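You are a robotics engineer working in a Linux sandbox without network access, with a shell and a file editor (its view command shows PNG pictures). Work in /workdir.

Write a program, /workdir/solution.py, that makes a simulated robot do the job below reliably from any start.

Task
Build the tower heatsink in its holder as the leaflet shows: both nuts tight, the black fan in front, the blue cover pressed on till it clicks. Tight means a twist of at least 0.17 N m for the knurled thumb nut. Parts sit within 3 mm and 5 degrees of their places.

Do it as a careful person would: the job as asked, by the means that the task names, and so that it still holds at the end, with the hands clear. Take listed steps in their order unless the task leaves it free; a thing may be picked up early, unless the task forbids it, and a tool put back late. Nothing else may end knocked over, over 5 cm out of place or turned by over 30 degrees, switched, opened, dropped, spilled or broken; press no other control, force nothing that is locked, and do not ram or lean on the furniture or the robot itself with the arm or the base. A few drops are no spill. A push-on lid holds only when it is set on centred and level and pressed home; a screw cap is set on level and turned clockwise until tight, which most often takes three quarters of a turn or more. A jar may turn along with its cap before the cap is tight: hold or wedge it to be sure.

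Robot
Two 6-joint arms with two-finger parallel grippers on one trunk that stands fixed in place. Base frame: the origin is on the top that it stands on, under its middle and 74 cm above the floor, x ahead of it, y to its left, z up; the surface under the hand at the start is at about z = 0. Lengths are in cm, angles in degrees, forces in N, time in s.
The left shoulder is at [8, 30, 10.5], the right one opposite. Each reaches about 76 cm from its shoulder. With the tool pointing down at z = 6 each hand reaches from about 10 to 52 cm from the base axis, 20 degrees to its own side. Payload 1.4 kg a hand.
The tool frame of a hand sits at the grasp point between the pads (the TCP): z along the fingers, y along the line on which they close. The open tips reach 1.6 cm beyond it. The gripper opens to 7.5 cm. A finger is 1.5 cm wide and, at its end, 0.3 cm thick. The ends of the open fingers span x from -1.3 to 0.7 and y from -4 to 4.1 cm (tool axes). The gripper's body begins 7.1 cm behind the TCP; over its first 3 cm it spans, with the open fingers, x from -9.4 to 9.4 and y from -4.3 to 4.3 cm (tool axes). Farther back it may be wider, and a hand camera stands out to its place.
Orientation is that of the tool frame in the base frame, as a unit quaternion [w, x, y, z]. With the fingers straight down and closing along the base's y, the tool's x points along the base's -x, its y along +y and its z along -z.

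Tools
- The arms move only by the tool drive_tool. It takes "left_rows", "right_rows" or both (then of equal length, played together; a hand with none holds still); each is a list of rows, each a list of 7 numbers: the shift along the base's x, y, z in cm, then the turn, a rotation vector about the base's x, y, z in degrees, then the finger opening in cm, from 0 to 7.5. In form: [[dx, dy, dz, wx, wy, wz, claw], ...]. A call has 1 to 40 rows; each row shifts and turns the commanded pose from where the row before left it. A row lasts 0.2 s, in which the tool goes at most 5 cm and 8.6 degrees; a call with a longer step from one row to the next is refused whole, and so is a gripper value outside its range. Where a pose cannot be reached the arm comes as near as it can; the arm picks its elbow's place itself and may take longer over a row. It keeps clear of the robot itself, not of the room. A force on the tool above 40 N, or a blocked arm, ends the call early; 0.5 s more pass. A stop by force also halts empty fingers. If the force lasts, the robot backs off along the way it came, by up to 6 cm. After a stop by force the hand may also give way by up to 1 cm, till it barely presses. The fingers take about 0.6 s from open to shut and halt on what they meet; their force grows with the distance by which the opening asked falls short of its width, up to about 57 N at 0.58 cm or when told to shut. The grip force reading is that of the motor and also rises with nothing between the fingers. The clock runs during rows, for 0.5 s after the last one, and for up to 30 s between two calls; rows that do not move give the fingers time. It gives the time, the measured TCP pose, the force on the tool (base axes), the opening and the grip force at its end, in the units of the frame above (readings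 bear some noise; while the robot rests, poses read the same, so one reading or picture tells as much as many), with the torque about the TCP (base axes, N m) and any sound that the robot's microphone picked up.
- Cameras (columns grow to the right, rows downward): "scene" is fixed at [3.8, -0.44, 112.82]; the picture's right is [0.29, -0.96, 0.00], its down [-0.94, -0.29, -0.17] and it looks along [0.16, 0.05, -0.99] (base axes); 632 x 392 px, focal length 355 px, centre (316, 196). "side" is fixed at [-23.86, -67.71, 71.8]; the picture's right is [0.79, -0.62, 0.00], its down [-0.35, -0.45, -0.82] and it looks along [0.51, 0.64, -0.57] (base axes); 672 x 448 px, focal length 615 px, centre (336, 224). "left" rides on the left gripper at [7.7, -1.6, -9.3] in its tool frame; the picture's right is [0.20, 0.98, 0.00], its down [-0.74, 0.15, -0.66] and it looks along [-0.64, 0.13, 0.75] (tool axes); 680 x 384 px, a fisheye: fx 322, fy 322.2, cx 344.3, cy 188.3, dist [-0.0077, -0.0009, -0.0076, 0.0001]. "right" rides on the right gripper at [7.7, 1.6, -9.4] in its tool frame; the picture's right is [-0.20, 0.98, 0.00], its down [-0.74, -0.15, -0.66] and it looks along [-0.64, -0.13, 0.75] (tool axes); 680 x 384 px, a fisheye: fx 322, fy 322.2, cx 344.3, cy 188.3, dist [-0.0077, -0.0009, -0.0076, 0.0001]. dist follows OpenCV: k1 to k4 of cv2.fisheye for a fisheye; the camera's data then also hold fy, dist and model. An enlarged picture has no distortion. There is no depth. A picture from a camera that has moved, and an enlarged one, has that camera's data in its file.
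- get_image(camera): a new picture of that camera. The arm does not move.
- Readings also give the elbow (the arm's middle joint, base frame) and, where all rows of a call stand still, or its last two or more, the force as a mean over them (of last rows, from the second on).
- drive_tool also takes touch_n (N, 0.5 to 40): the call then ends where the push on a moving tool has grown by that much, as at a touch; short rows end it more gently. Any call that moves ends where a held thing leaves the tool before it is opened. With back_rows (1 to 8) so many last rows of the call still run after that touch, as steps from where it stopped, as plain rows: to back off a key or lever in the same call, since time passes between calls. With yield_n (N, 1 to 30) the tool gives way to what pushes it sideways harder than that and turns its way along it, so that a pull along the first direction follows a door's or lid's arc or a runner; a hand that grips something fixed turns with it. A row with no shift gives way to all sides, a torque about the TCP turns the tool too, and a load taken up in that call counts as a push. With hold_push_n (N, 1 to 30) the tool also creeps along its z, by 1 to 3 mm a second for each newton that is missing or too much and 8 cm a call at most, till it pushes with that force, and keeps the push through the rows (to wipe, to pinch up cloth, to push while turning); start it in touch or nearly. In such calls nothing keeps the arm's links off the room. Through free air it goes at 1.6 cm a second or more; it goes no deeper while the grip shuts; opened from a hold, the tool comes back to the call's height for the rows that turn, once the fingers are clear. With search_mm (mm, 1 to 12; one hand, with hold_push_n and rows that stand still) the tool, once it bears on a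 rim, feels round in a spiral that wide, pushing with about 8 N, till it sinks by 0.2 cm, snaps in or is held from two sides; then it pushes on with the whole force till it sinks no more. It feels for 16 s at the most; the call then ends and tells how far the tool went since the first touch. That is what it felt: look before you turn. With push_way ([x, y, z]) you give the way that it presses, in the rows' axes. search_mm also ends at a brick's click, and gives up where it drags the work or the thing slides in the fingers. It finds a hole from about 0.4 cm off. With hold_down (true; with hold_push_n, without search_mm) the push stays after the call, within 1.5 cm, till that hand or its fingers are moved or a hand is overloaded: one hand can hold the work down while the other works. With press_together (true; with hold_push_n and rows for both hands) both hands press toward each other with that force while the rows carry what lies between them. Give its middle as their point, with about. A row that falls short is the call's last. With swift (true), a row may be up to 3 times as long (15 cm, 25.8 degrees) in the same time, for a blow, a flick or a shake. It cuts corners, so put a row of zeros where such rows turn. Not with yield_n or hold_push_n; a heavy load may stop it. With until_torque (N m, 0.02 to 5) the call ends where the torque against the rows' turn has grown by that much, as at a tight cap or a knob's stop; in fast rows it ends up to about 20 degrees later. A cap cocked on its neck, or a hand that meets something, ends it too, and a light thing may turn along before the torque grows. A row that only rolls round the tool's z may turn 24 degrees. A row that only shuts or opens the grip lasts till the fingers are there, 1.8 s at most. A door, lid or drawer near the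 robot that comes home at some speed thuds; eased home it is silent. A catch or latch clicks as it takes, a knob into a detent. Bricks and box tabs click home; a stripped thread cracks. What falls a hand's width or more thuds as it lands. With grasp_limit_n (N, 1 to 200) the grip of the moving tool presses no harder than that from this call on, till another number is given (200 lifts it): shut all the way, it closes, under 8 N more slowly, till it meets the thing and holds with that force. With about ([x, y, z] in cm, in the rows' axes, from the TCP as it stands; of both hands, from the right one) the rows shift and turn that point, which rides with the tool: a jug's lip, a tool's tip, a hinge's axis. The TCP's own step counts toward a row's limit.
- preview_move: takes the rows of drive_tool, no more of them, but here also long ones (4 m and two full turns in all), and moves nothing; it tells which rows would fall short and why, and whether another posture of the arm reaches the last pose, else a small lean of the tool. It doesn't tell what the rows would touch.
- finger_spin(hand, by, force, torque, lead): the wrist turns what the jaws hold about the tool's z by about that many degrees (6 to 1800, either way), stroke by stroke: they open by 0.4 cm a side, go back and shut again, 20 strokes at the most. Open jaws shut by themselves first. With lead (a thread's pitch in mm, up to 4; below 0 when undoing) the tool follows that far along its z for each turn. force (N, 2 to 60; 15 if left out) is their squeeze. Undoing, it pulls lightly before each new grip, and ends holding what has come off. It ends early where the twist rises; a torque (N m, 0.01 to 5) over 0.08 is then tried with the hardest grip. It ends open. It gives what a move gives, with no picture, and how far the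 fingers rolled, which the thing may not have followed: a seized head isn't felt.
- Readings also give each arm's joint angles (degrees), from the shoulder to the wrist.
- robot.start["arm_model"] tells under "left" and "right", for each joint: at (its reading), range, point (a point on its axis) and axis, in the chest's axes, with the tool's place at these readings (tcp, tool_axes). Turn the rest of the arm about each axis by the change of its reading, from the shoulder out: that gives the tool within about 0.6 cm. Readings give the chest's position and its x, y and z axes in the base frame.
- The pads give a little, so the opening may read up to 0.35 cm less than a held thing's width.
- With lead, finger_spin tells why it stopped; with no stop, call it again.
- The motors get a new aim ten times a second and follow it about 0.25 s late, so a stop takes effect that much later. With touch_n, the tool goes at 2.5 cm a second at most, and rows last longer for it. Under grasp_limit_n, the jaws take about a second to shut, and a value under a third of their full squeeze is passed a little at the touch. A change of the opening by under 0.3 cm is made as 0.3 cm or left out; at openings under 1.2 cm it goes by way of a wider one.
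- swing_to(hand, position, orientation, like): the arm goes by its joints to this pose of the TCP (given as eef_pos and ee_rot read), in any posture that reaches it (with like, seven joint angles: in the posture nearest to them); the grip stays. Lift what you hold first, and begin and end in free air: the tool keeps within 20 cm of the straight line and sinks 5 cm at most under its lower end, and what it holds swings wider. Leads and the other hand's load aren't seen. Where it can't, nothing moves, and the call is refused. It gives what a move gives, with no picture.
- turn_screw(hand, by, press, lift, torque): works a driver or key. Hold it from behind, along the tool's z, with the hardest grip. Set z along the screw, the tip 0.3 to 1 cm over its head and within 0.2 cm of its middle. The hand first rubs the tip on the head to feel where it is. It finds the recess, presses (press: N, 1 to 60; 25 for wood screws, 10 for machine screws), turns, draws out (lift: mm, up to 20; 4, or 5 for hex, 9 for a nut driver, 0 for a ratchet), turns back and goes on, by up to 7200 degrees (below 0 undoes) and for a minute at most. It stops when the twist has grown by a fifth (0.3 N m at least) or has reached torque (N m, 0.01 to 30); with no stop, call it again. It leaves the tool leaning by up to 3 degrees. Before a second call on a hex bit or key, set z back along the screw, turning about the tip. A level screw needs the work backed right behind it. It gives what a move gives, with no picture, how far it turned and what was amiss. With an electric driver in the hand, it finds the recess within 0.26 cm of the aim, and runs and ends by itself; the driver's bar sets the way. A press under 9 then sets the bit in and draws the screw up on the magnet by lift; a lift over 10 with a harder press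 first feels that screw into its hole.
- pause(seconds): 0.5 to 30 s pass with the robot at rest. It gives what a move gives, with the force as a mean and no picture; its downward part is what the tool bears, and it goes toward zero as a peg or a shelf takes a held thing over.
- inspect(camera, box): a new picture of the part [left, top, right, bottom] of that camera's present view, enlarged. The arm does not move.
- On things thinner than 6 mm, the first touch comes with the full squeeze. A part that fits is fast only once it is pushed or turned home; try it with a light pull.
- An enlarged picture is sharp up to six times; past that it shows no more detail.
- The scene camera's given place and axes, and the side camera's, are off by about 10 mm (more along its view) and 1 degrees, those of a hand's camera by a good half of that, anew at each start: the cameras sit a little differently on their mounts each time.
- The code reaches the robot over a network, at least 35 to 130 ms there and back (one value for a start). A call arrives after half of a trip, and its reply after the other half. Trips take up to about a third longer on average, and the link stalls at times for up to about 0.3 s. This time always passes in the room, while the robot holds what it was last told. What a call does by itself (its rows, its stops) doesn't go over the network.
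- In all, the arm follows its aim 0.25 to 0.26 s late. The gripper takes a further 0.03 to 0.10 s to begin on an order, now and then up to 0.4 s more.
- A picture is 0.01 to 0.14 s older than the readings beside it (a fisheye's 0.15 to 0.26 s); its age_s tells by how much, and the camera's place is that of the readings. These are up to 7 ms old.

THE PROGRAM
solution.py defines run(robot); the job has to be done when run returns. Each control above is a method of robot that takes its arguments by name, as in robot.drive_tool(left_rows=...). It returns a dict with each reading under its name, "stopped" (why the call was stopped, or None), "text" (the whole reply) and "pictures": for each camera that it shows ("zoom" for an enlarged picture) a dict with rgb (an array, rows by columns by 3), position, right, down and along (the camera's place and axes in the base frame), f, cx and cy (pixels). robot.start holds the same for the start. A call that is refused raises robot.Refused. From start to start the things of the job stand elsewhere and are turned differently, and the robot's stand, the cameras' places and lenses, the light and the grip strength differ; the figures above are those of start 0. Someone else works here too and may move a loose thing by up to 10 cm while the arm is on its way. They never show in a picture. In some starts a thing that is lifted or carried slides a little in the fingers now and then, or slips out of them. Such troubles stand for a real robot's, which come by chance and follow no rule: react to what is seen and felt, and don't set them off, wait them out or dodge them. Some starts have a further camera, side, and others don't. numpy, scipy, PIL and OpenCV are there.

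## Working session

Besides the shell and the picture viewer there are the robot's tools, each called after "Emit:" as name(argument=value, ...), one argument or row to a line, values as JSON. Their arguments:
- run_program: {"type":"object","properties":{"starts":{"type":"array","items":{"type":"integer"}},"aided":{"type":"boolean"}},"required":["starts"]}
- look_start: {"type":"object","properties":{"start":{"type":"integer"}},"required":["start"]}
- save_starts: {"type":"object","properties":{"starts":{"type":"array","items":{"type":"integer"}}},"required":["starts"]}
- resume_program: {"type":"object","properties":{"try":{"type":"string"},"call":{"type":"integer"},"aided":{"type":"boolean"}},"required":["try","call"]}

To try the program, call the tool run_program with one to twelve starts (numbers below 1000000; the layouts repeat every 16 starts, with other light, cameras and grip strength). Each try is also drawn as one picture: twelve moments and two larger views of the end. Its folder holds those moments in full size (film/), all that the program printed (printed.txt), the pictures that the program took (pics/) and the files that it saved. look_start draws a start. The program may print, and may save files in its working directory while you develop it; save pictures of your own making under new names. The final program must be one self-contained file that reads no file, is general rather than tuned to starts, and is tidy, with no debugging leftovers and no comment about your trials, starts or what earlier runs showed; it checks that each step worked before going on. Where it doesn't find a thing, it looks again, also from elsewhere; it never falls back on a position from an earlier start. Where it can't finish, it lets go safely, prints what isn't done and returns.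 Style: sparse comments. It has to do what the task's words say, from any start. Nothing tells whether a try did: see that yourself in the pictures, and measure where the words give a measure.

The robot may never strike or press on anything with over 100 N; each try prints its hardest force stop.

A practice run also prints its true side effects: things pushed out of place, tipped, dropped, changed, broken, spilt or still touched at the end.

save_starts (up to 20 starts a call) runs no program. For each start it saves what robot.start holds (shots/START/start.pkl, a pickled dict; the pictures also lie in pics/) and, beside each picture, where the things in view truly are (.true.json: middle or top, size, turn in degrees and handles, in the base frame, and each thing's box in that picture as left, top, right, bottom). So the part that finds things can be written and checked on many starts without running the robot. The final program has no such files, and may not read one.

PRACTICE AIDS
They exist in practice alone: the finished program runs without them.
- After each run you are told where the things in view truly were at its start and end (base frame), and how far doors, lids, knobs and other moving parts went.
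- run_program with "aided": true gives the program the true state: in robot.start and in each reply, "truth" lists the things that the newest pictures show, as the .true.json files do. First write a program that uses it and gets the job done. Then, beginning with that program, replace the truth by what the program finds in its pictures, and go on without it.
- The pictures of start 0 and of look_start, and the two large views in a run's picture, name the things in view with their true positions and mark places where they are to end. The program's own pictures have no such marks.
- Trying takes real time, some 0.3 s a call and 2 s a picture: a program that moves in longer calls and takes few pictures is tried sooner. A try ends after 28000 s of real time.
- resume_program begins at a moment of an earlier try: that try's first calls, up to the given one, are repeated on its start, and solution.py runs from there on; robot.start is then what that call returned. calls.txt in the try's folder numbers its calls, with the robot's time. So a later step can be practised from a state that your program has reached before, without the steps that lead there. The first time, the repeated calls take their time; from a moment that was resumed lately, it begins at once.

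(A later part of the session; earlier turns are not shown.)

```bash
cd /workdir; wc -l src/*; ls; cat build.sh; cat src/g_find.py
```

```text
   115 src/a_geo.py
   142 src/b_shape.py
   191 src/c_parts.py
   198 src/d_fit.py
    62 src/e_chain.py
   336 src/f_arm.py
   207 src/g_find.py
   318 src/h_bench.py
   442 src/i_hands.py
   365 src/j_steps.py
  2376 total
__pycache__
build.sh
d1.py
d10.py
d11.py
d12.py
d13.py
d2.py
d3.py
d4.py
d5.py
d6.py
d7.py
d8.py
d9.py
dd.sh
dev
dry.py
e1.py
e2.py
e3.py
e4.py
ed.py
final.py
fx.py
last.sh
layouts.pkl
lg.sh
lint.py
lug.py
mv.sh
off.py
old
pics
runs
shots
solution.py
src
start0
sum.sh
sum2.sh
tools.py
v
vt.py
vw.py
#!/bin/sh
cd /workdir; cat src/[a-y]_*.py dev/draw.py dev/base.py "$@" > solution.py; python3 -m py_compile solution.py

# ---------------------------------------------------------------- finding things

# Colours as (log red/green, log blue/green).
HUES = dict(grey=(-0.03, 0), yellow=(0, -0.5), brown=(0.24, -0.35), copper=(0.5, -0.45), red=(1, 0.05),
            blue=(-0.5, 0.6))
ALIKE = ({"blue"}, {"black"}, {"grey", "white"}, {"copper", "brass"})


class Kind:
    """How a thing looks: its shape, its colour, points that show this colour, and the turn after which it repeats."""

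    def __init__(self, shape, colour, patch, period, count=1, least=0.5):
        self.shape, self.colour, self.count, self.least = SHAPES[shape], colour, count, least
        self.lay(np.eye(4), patch.reshape(-1, 3), period)

    def lay(self, rest, patch, period):
        self.rest, self.patch, self.period = rest, patch, period
        self.yaws = np.arange(0, period, 8) if period > 0 else np.arange(period, 1 - period, 3)
        self.doubt = ON_TABLE if len(self.yaws) > 1 else spread((3, 3, 0, 0, 0, 0.4))
        corners = carry(rest, self.shape.corners)
        low, high = corners.min(0) - 0.5, corners.max(0) + 0.5
        ring = lattice((low[0], high[0]), (low[1], high[1]), (0, carry(rest, patch)[:, 2].max()), 7)
        ring = carry(inv(rest), ring[((ring == low) | (ring == high))[:, :2].any(1)])
        self.ring = ring[self.shape.distance(ring, 9) < 1.5]

    def fallen(self, turn):
        other, corners = copy.copy(self), carry(pose(turn=turn), self.shape.corners)
        shift = -np.r_[(corners.min(0) + corners.max(0))[:2] / 2, corners[:, 2].min()]
        other.lay(pose(shift, turn), self.patch - 0.4 * Z, 360)
        return other


FAN_BODY = lattice((-1.5, 0.4), (-3.5, 3.5), (0.5, 7.5), 4)
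KINDS = {
    "holder": Kind("holder", "yellow", lattice((-5.5, 7), (-6.5, 6.5), PLATE, 7), -12),
    "leaflet": Kind("leaflet", "white", lattice(0, (-20, 20), (1, 18), 8) @ [X, Y, (0.5, 0, 1)], -6, least=0.35),
    "carton": Kind("carton", "gold", lattice((-16, 16), (-8, 8), 9, 7), -3, 2, least=0.15),
    "rack": Kind("rack", "black", lattice((-5.6, 5.6), (-4.7, 4.7), RACK_PLATE, 7), -12, least=0.3),
    "cover": Kind("cover", "blue", lattice((-2, 2), (-3.2, 3.2), 1.4), 180),
    "base": Kind("base", "copper", lattice((-2.3, 2.3), (-1.4, 1.4), 1.0), 180),
    "nut": Kind("nut", "brass", lattice((-0.6, 0.6), (-0.6, 0.6), NUT_H, 4), 1, 2),
    "pack": Kind("pack", "grey", lattice((-2.2, 2.2), (-3.6, 3.6), PACK_H, 6), 180, 4),
    "bar": Kind("bar", "grey", lattice((-4.8, 4.8), (-1, 1), 0.9, 6), 180),
    "black fan": Kind("fan", "black", FAN_BODY, 360, least=0.42),
    "white fan": Kind("fan", "white", FAN_BODY, 360),
    "pipe": Kind("pipe", "copper", lattice(0, 0, (4.5, 11), 12)[:, None] + [LEG_Y * Y, -LEG_Y * Y], 0, 0),
}
ON_SIDE, ON_BACK, ON_FRONT, ON_HEAD = (90, 0, 0), (0, 90, 0), (0, -90, 0), (180, 0, 0)
FALLS = {"base": (ON_SIDE, (129, 0, 0)), "pipe": (ON_BACK,), "bar": (ON_SIDE, ON_HEAD), "nut": (ON_SIDE, ON_HEAD),
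         "pack": (ON_SIDE, ON_BACK), "cover": (ON_SIDE, ON_BACK, ON_HEAD),
         "black fan": (ON_FRONT, ON_BACK, ON_HEAD), "white fan": (ON_FRONT, ON_BACK, ON_HEAD)}
# The ways in which a part can rest on the table; the further back, the more it takes to stand it up.
RESTS = {name: [KINDS[name]] * (name != "pipe") + [KINDS[name].fallen(turn) for turn in turns]
         for name, turns in FALLS.items()}


def chroma(rgb):
    logs = np.log(cv2.GaussianBlur(rgb.astype(np.float32), (0, 0), 1) + 10)
    return logs[..., ::2] - logs[..., 1:2]


def table_hue(view):
    values = view.sample(chroma(view.rgb), view.project(lattice((10, 45), (-35, 35), 0, 60)))
    counts, a, b = np.histogram2d(*values.T, 30, [(-2, 1), (-2, 1)])
    i, j = np.unravel_index(counts.argmax(), counts.shape)
    return np.median(values[norm(values - (a[i], b[j])) < 0.25], 0)


def paint(view, colour, table):
    """For each pixel, how far it has the colour."""
    if not view.paints:
        hue = chroma(view.rgb)
        nearest = norm(hue[:, :, None] - np.float32([table, *HUES.values()])).argmin(2)
        maps = {name: nearest == k for k, name in enumerate(("table", *HUES))}
        green = view.rgb[..., 1]
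        level = np.median(green[maps["table"]]) if maps["table"].mean() > 0.03 else 130
        maps["black"] = (maps["grey"] | (green < 0.22 * level)) & (green < 0.55 * level)
        maps["white"] = maps["grey"] & (green > 0.6 * level)
        maps["copper"] |= maps["brown"] | (view.rgb.min(2) > 215) & (green > 245)
        maps["copper"] &= cv2.blur(maps["red"].astype(np.float32), (7, 7)) < 0.1
        maps["gold"] = maps["yellow"] | maps["copper"]
        # Brass that glints is as pale as the holder, but it makes only a small spot.
        spot = 1.3 - 5 * cv2.blur(maps["yellow"].astype(np.float32), (101, 101))
        maps["brass"] = maps["copper"] + maps["yellow"] * np.clip(np.maximum(-0.8 - 2.5 * hue[..., 1], spot), 0.3, 1)
        view.paints = {name: np.minimum(m, view.rgb.any(2)).astype(np.float32) for name, m in maps.items()}
    return view.paints[colour]


def from_above(views, low, high, grain=0.11):
    """Joins views from one camera into one that looks straight down on a part of the table."""
    eye = views[0].camera.T[:3, 3]
    x, y = np.meshgrid(*(np.arange(b - grain / 2, a, -grain) for a, b in zip(low, high)), indexing="ij")
    rgb, best = np.zeros(x.shape + (3,), np.float32), np.zeros(x.shape)
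    for view in views:
        u = view.project(np.dstack([x, y, 0 * x]))
        inside, colours = view.inside(u, 1), view.sample(view.rgb, u).astype(np.float32)
        shared = inside & (best > 0)
        if shared.sum() > 500:
            colours *= np.median((rgb[shared] + 1) / (colours[shared] + 1), 0)
        merit = inside * (np.minimum(u, view.size - u).min(-1) + 1) * view.f[0] ** 4
        rgb[merit > best] = colours[merit > best]
        best = np.maximum(best, merit)
    cy, cx = (np.array(high) - eye[:2]) / grain
    return View(dict(rgb=np.clip(rgb, 0, 255).astype(np.uint8), position=eye, right=-Y, down=-X, along=-Z,
                     f=eye[2] / grain, cx=cx, cy=cy))


def showing(view, P, others):
    """Which of these points the view shows."""
    eye, seen = view.camera.T[:3, 3], view.inside(view.project(P))
    for shape, T in view.covers(others):
        seen &= ~shape.hides(carry(inv(T), eye), carry(inv(T), P))
    return seen


def likeness(view, kind, T, shifts, table, blur=1, others=()):
    """How well colour and edges match a thing at pose T, for each shift."""
    body, colours = Body(kind.shape, T), paint(view, kind.colour, table)
    trace = Trace(view, body, others)
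    patch, ring = carry(T, kind.patch), carry(T, kind.ring)
    eye = carry(inv(T), view.camera.T[:3, 3])
    ring = ring[showing(view, ring, others) & ~kind.shape.hides(eye, eye + 1.5 * (kind.ring - eye), 0.15)]
    patch = patch[showing(view, patch, others)]
    if min(len(trace.P), len(patch), len(ring)) < 6:
        return np.zeros(len(shifts)), np.zeros(len(shifts))
    inner, outer = (view.sample(colours, view.project(P + shifts[:, None])).mean(1) for P in (patch, ring))
    some = slice(None, None, len(trace.P) // 120 + 1)
    c = view.contrast(view.project(trace.world[some] + shifts[:, None]), trace.normal[some], blur)
    return inner - outer, (c ** 2 / (c ** 2 + 20 ** 2)) @ trace.weight[some] / trace.weight[some].sum()


def disc(radius, step):
    span = np.arange(-(radius // step), radius // step + 1) * step
    return np.array([(a, b, 0) for a in span for b in span if a * a + b * b <= radius ** 2])


def hunt(view, kind, T, radius, table, yaws=None, others=()):
    """Bodies that stand within radius of T and match the picture, with their scores; the best first."""
    middle = (T @ inv(kind.rest))[:3, 3]
    pixels = view.pixels(middle)
    step = max(2.5 / pixels, radius / 11)
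    shifts, blur = disc(radius, step), int(np.clip(0.5 * step * pixels, 1, 6))
    yaws = kind.yaws if yaws is None else np.array(yaws)
    poses = [swivelled(T, middle, yaw * Z) for yaw in yaws]
    scores = np.array([sum(likeness(view, kind, turned, shifts, table, blur, others)) for turned in poses])
    found, best = [], scores.max()
    while len(found) < 4 and scores.max() > max(0.5, best - 0.25):
        k, i = np.unravel_index(scores.argmax(), scores.shape)
        scores[np.ix_(abs(wrap(yaws - yaws[k], max(kind.period, 180))) < 20, norm(shifts - shifts[i]) < 1 + step)] = 0
        found.append(Body(kind.shape, pose(shifts[i]) @ poses[k], kind.doubt))
    doubt, view.camera.doubt = view.camera.doubt, None
    for body in found:
        fit([view], [body], 1.5 * step + 0.15, others)
        body.kind = kind
        body.score = rating([view], body, table, others)
    view.camera.doubt = doubt
    return sorted(found, key=lambda b: -b.score)


def rating(views, body, table, others):
    colour = np.mean([likeness(view, body.kind, body.T, np.zeros((1, 3)), table, 1, others)[0][0] for view in views])
    return np.sqrt(max(colour, 0) * agreement(views, body, others))


def search(view, kinds, low, high, table, known=(), count=1, beneath=()):
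    """The best matches of a thing between two corners of the table; of the known things it may lie on those beneath."""
    kind, rivals = kinds[0], [b for b in known if b not in beneath]
    middle, size = carry(kind.rest, kind.patch.mean(0)), np.sort(np.ptp(kind.patch, axis=0))[1:]
    x, y = np.meshgrid(*(np.arange(a, b, 0.3) for a, b in zip(low, high)), indexing="ij")
    P = np.dstack([x, y, 0 * x + middle[2]])
    colours = view.sample(paint(view, kind.colour, table), view.project(P))
    eye = view.camera.T[:3, 3]
    for shape, T in view.covers(rivals):
        rays = eye + 1.3 * (P[colours > 0] - eye)
        colours[colours > 0] *= ~shape.hides(carry(inv(T), eye), carry(inv(T), rays), 0.3)
    core, rim = (cv2.GaussianBlur(colours, (0, 0), k * np.sqrt(size.prod())) for k in (0.85, 2.5))
    heat, found, radius = core - rim, [], 0.35 * size.max() + 1.2
    for _ in range(count + 16):
        at = np.unravel_index(heat.argmax(), heat.shape)
        if heat[at] < (0.1 if kind.count else 0.04) or sum(b.score > kind.least + 0.15 for b in found) >= count:
            break
        heat[np.hypot(x - x[at], y - y[at]) < radius] = 0
        T = flat(x[at], y[at])
        T[2, 3] = PLATE * any(b.gaps(carry(T, [[0.4 * Z]]), np.zeros(1)) < 0 for b in beneath)
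        for body in [b for k in kinds for b in hunt(view, k, T @ k.rest, radius, table, others=known)[:1]]:
            share = showing(view, carry(body.T, body.kind.patch), known).mean()
            body.score *= min(0.6 + 0.5 * share, 1)
            if share > 0.45 and not any(pierces(body, *cover) for cover in view.covers([])):
                found.append(body)
        found.sort(key=lambda b: -b.score)
        found = [b for k, b in enumerate(found) if not any(overlap(b, c) for c in [*found[:k], *rivals])]
    return [b for b in found[:count] if b.score > kind.least]


def sweep(view, kind, low, high, table):
    """The best match, if any, of a large thing that stands between two corners of the table."""
    found = [b for x, y in tiles(low, high, 15) for b in hunt(view, kind, flat(x, y), 11, table)]
    return sorted((b for b in found if b.score > kind.least), key=lambda b: -b.score)[:1]


def pierces(body, shape, T):
    return (shape.distance(carry(inv(T) @ body.T, 0.8 * body.shape.skin + [0, 0, 0.05]), 1) < 0).any()


def overlap(a, b):
    return pierces(a, b.shape, b.T) or pierces(b, a.shape, a.T)
```

```bash
cd /workdir; cat src/h_bench.py
```

```text
# ---------------------------------------------------------------- the bench and what stands on it

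PARKED = np.r_[-90.0, FOLDED, 90, 0]
BENCH = (6, -70), (74, 58)
# Spans in x, from the holder, and in z.
BACK_WALL, SHELF = ((34.5, 60), (0, 90)), ((19, 60), (39, 90))
LOOSE = ("cover", "base", "nut", "pack", "bar", "black fan", "white fan")
SURE, FIXED = 0.1, 0.38
ASTRAY = spread((0.35, 0.35, 0.3, 1, 1, 1))
SEEN_FROM_AFAR, LEANING = spread((0.6, 0.6, 0, 0, 0, 2)), spread((0.5, 0.5, 0.7, 9, 9, 4))


def make_robot_stand(margin):
    s = Shape(2.0)
    s.rod((0, 0, 0), (0, 0, 3.3), 4.1 + 0.4 * margin)
    s.rod((0, 0, 3), (0, 0, 8), 3.8)
    s.rod((0, 0, 5), (-16, 0, 58), 2.6)
    for side in SIDES:
        s.box((2.3, 8.6 + 0.3 * margin), (side * (22.1 - 0.7 * margin), side * 40), (0, 1.2))
        s.rod((6, side * 30, 0), (6, side * 30, 13 + margin), 4.5 + margin)
    return s.done()


class Bench:
    """Knows where things are, and finds them again."""

    def __init__(self, robot):
        self.robot = robot
        self.top = Body(make_block((-60, 90), (-90, 90), (-9, -0.5)), np.eye(4))
        self.things, self.built, self.walls = [], [], [self.top]
        self.stand = Body(make_robot_stand(3), np.eye(4))
        self.arms = self.left, self.right = [Arm(robot, side, self.obstacles, self.stand) for side in ("left", "right")]
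        self.left.other, self.right.other = self.right, self.left
        self.scene_fix, self.table = np.eye(4), None

    def obstacles(self):
        return [*self.things, *self.built, *self.walls, self.stand]

    def screen_off(self, view, arms):
        """Marks what the robot itself hides in a view."""
        own = [(make_robot_stand(0), self.stand.T), *((arm.outline(), np.eye(4)) for arm in arms)]
        view.screens = view.screens + [(shape, inv(view.camera.T) @ T) for shape, T in own]
        return view

    def named(self, name):
        return [b for b in self.things if b.name == name]

    def add(self, name, body, doubt=SEEN_FROM_AFAR):
        body.name, body.kind, body.tried = name, getattr(body, "kind", KINDS[name]), []
        body.expect(body.T, doubt)
        self.things.append(body)
        return body

    def park(self, arm):
        """Tells whether the arm had to move."""
        out = norm(arm.q - PARKED) > 10
        if out:
            arm.swing(PARKED)
        return out

    def overview(self, low=BENCH[0], high=BENCH[1]):
        wide = View(self.robot.get_image(camera="scene")["pictures"]["scene"])
        views = [wide]
        for x, y in tiles(low, high, 45):
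            middle = carry(inv(self.scene_fix), (x, y, 0))
            half = np.minimum(wide.pixels(middle) * 26 * wide.size / wide.size[1], wide.size / 2)
            u = np.clip(wide.project(middle), half, wide.size - half)
            box = [int(v) for v in (*(u - half), *(u + half))]
            views.append(View(self.robot.inspect(camera="scene", box=box)["pictures"]["zoom"]))
        view = from_above(views, np.subtract(low, 6), np.add(high, 6))
        view.camera.expect(self.scene_fix @ view.told)
        return self.screen_off(view, self.arms)

    def stand_back(self):
        for arm in self.arms:
            arm.line(tool_at(arm.T[:3, 3] + [-1, 0, 8], yaw_of(arm.T @ tool_at((0, 0, 0))), 22), 2)
            folded = np.r_[arm.q[0], PARKED[1:]]
            if arm.follow(np.vstack([arm.between(arm.aim, folded, 3.8), arm.between(folded, PARKED, 3.8)])):
                raise Trouble(f"the {arm.side} arm can't get out of the view")

    def find_fixtures(self, view):
        """Tells whether the holder, the leaflet behind it and the rack are in sight; cartons may stand to the sides."""
        self.table, self.things = table_hue(view), []
        for holder in search(view, [KINDS["holder"]], *BENCH, self.table):
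            self.add("holder", holder, ON_TABLE)
            for name, low, high in (("leaflet", (8, -25), (35, 25)), ("carton", (-5, 35), (24, 64)),
                                    ("carton", (-5, -64), (24, -35))):
                for body in sweep(view, KINDS[name], holder.T[:2, 3] + low, holder.T[:2, 3] + high, self.table):
                    self.add(name, body, ON_TABLE)
        racks = search(view, [KINDS["rack"]], *BENCH, self.table, self.things, 3)
        for rack in racks:
            pipes = carry(rack.T, lattice((-RACK_PITCH, RACK_PITCH), (-1.5, 1.5), RACK_PLATE + 2 * PIPE_R, 3))
            rack.score += view.sample(paint(view, "copper", self.table), view.project(pipes)).mean()
        if racks:
            self.add("rack", max(racks, key=lambda b: b.score), ON_TABLE)
        return all(self.named(name) for name in ("holder", "leaflet", "rack"))

    def survey(self):
        view = next(filter(self.find_fixtures, (self.overview() for _ in range(3))), None)
        if not view:
            raise Lost("the holder, the leaflet or the rack isn't in sight")
        for name in LOOSE:
            kind = KINDS[name]
            for body in search(view, [kind], *BENCH, self.table, self.things, kind.count):
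                if body.score > kind.least + SURE:
                    self.add(name, body, ON_TABLE)
        note('survey', *['%s %.2f' % (b.name, b.score) for b in self.things])
        view.camera.expect(view.told, spread((0.3, 0.3, 2, 0.7, 0.7, 0.1)))
        fit([view], self.things, 0.5)
        self.scene_fix = view.camera.T @ inv(view.told)
        for body in self.things:
            body.expect(body.T, SEEN_FROM_AFAR)
        (self.holder,) = self.named("holder")
        self.holder.expect(self.holder.T)
        self.things.remove(self.holder)
        self.built.append(self.holder)
        for x, z in (BACK_WALL, SHELF):
            self.walls.append(Body(make_block(x, (-90, 90), z), flat(self.holder.T[0, 3], 0)))
        for rack in self.named("rack"):
            for x in (-RACK_PITCH, 0, RACK_PITCH):
                self.add("pipe", Body(SHAPES["pipe"], rack.T @ pose((x, 0, RACK_PLATE))))

    def viewpoints(self, arm, target, distance, yaws, pitches, lowest=15):
        """Tool poses from which the arm's camera looks at a point, with their postures and how free these are."""
        bearing = np.degrees(np.arctan2(*(target - arm.chain.points[0])[1::-1]))
        T = np.array([tool_at(target, bearing + yaw, pitch) for yaw in yaws for pitch in pitches])
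        T = T @ pose(-arm.mount[:3, 3] - distance * arm.mount[:3, 2])
        T[:, 2, 3] = np.maximum(T[:, 2, 3], lowest)
        q, room = arm.solve(T)
        free = np.minimum(arm.clearance(q), room / 2)
        return T[free > 2.5], q[free > 2.5]

    def calibrate(self, arm):
        """Teaches an arm its errors from views of the holder that differ as much as they can."""
        mounted, good, target = arm.fit_mount(), 0, carry(self.holder.T, (0, 0, 1))
        yaws, pitches = range(-60, 61, 15), range(-15, 40, 10)
        q = np.vstack([self.viewpoints(arm, target, far, yaws, pitches)[1] for far in (22, 30)])
        apart = np.full(len(q), np.inf)
        for k in range(min(len(q), 10)):
            goal = q[apart.argmax() if k else norm(q - q.mean(0)).argmin()]
            apart = np.minimum(apart, norm(q - goal))
            arm.swing(goal)
            mounted = mounted or arm.fit_mount()
            good += mounted and self.fix(arm, arm.look()) > FIXED
            if good == 5:
                return
        if good < 3:
            raise Trouble(f"the {arm.side} camera doesn't make out the holder")

    def fix(self, arm, views):
        """Places a hand's camera by the holder and what is built in it; returns the agreement."""
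        camera, others, middle = views[0].camera, self.built + self.things, carry(self.holder.T, 3 * Z)
        A = lever(middle - camera.T[:3, 3])
        blur = np.sqrt(np.trace(A[:3] @ camera.doubt @ A[:3].T))
        if blur > 0.45:
            found = hunt(views[0], KINDS["holder"], self.holder.T, 2 * blur + 1, self.table)
            if not found:
                snap('nofix', views, self.built)
                return 0.0
            camera.T = self.holder.T @ inv(found[0].T) @ camera.T
            fit(views, self.built, 1.0, self.things)
        fit(views, self.built, 0.3, self.things)
        share = agreement(views, self.holder, others)
        # The lines may have caught on the wrong edges, and the arm may have learnt from such a fit before.
        for _ in range(3):
            first = copy.copy(camera)
            camera.expect(first.T, inv(A) @ ASTRAY @ inv(A).T)
            better = fit_widely(views, self.holder, camera, others) > max(share + 0.04, 0.4)
            if not better or norm(carry(camera.T @ inv(first.T), middle) - middle) < 0.15:
                vars(camera).update(vars(first))
                break
            note('REFIX', share, agreement(views, self.holder, others), carry(camera.T @ inv(first.T), middle) - middle)
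            arm.doubt += 0.03 * np.diag(ERRORS ** 2)
            vars(camera).update(vars(arm.camera()), T=camera.T)
            fit(views, self.built, 0.1, self.things)
            share = agreement(views, self.holder, others)
        note('fix', arm.side, blur, share, gap(camera.T, camera.prior))
        snap('fix', views, self.built)
        if share > FIXED:
            arm.learn(camera)
            self.stand.T = pose([*self.right.errors[9:11], 0])
        return share

    def find(self, name):
        """Looks for one more thing of a kind: from above, then all over the bench with the hands' cameras."""
        kind, known = KINDS[name], self.things + self.built
        beneath = [b for b in known if b.name not in ("leaflet", "carton")
                   and not any({KINDS[b.name].colour, kind.colour} <= colours for colours in ALIKE)]

        def views():
            yield self.overview(), *BENCH
            if any([self.park(arm) for arm in self.arms]):
                yield self.overview(), *BENCH
            for arm, rows in ((self.right, (-35, -15)), (self.left, (25, 5))):
                for point in [np.array([x, y, 0]) for y in rows for x in (52, 33, 14)]:
                    q = self.viewpoints(arm, point, 30, range(-45, 46, 15), range(-20, 41, 10))[1]
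                    if len(q):
                        self.park(arm.other)
                        arm.swing(q[norm(q - q.mean(0)).argmin()])
                        yield self.screen_off(arm.look()[0], [arm.other]), point[:2] - 16, point[:2] + 16

        doubted = []
        for k, (view, low, high) in enumerate(views()):
            passed = len(doubted)
            for _ in range(3):
                found = search(view, RESTS[name], low, high, self.table, known + doubted[passed:], 1, beneath)
                note('find', name, *[(b.score, b.T[:2, 3]) for b in found])
                if not found:
                    break
                self.examine(self.add(name, found[0]))
                if found[0].score > kind.least + 2 * SURE:
                    return found[0]
                doubted.append(self.things.pop())
            if k and any(b.score > kind.least + SURE for b in doubted):
                break
        if not any(b.score > kind.least - SURE for b in doubted):
            raise Lost(f"the {name} is nowhere to be seen")
        return self.add(name, max(doubted, key=lambda b: b.score))

    def find_again(self, body):
        self.things.remove(body)
        found = self.find(body.name)
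        self.things[self.things.index(found)] = body
        vars(body).update(vars(found), tried=body.tried)

    def around(self, body, reach=22):
        return [b for b in self.things + self.built if b is not body and norm(b.T[:3, 3] - body.T[:3, 3]) < reach]

    def examine(self, body):
        """Looks closely, from two sides, at how a part lies that may have fallen over or may lean on something."""
        middle, others, views, enlarged, found = body.middle(), self.around(body), [], [], []
        for far in (22, 30, 38):
            arm, T, q = max(((a, *self.viewpoints(a, middle, far, range(-90, 91, 15), range(-30, far + 9, 10)))
                             for a in self.arms), key=lambda v: len(v[1]))
            if len(q) > 1:
                break
        else:
            return
        eyes = (T @ arm.mount)[:, :3, 3]
        first = eyes[:, 2].argmax()
        self.park(arm.other)
        for k in (first, abs(norm(eyes - eyes[first]) - 16).argmin()):
            arm.swing(q[k])
            shots = arm.look()
            arm.zoom(shots, body.corners())
            views, enlarged = views + shots[:1], enlarged + shots[1:]
        views[0].camera.doubt = None
        floor = carry(body.T, body.shape.corners)[:, 2].min()
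        radius = 1.5 + 0.2 * norm(body.shape.high - body.shape.low)
        for kind in RESTS[body.name]:
            T = flat(*middle[:2], floor if floor < 1 else 0) @ kind.rest
            for best in hunt(views[0], kind, T, radius, self.table, None, others)[:2]:
                for yaw in range(0, kind.period, 90) or (0,):
                    guess = copy.copy(best)
                    guess.expect(swivelled(best.T, best.middle(), yaw * Z), kind.doubt)
                    found += [self.try_out(views, guess, others)]
        found.sort(key=lambda b: -b.score)
        for guess in {*found[:2], *{b.kind: b for b in found[::-1]}.values()}:
            guess = copy.copy(guess)
            A = lever(guess.T[:3, 3] - guess.middle())
            guess.expect(guess.T, A @ LEANING @ A.T)
            found += [self.try_out(views, guess, others, widely=True)]
        note('examine', body.name, *['%d:%.2f' % (RESTS[body.name].index(b.kind), b.score) for b in sorted(found, key=lambda b: -b.score)[:8]])
        body.score = max((b.score for b in found), default=0)

        def fine(guess):
            for view in views:
                view.camera.T = view.camera.prior
            fit(views + enlarged, [guess], 0.3, others)
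            note('fine', RESTS[body.name].index(guess.kind), guess.score, agreement(enlarged, guess, others), turn_of(guess.T))
            return guess.score + agreement(enlarged, guess, others)

        if body.score > 0.35:
            best = max((b for b in found if b.score > body.score - 0.1), key=fine)
            body.kind = best.kind
            body.expect(best.T, SEEN_FROM_AFAR)
            note('chosen', RESTS[body.name].index(best.kind), turn_of(best.T), truly(self, body))
        snap('examine', views + enlarged, [body], others)

    def try_out(self, views, guess, others, widely=False):
        for view in views:
            view.camera.T = view.camera.prior
        if widely:
            fit_widely(views, guess, guess, others, 0.5)
        else:
            fit(views, [guess], 0.5, others)
        guess.score = rating(views, guess, self.table, others) - 0.04 * widely
        return guess

    def study(self, arm, body):
        """Measures a loose thing from where the hand stands; tells whether it is there."""
        views, kind, others = arm.look(), body.kind, self.around(body)
        turns = len(kind.yaws) > 1
        found = hunt(views[0], kind, body.T, 1.6, self.table, (-8, 0, 8) if turns else None, others)[:1]
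        score = found[0].score if found else 0
        if kind.count and score < 0.7:
            found = [b for b in hunt(views[0], kind, body.T, 11, self.table, None, others)
                     if b.score > max(score + 0.05, 0.5) and not any(overlap(b, c) for c in others)] or found
        note('study', body.name, score, *[x for b in found for x in (b.score, gap(b.T, body.T))])
        coloured = found and found[0].score > 0.42
        if coloured and norm(gap(found[0].T, body.T) * [1, 1, 1, 0, 0, 0.2]) > 2:
            body.expect(found[0].T, kind.doubt)
        elif not turns:
            body.expect(body.T, kind.doubt / 25)
        if coloured:
            body.T = found[0].T
        fit(views, [body], 0.3, others)
        # In glare the colour may be missing, but then the lines have to agree all the better.
        if not coloured and agreement(views, body, others) < 0.6:
            body.T = body.prior
            snap('lost', views, [body], others)
            return False
        snap('study', views, [body], others)
        arm.learn(views[0].camera)
        seen = arm.T @ arm.mount @ inv(views[0].camera.T) @ body.T
        body.expect(nudge(body.prior, gap(seen, body.prior) * [1, 1, 0, 0, 0, 1]), SEEN_FROM_AFAR)
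        return True
```

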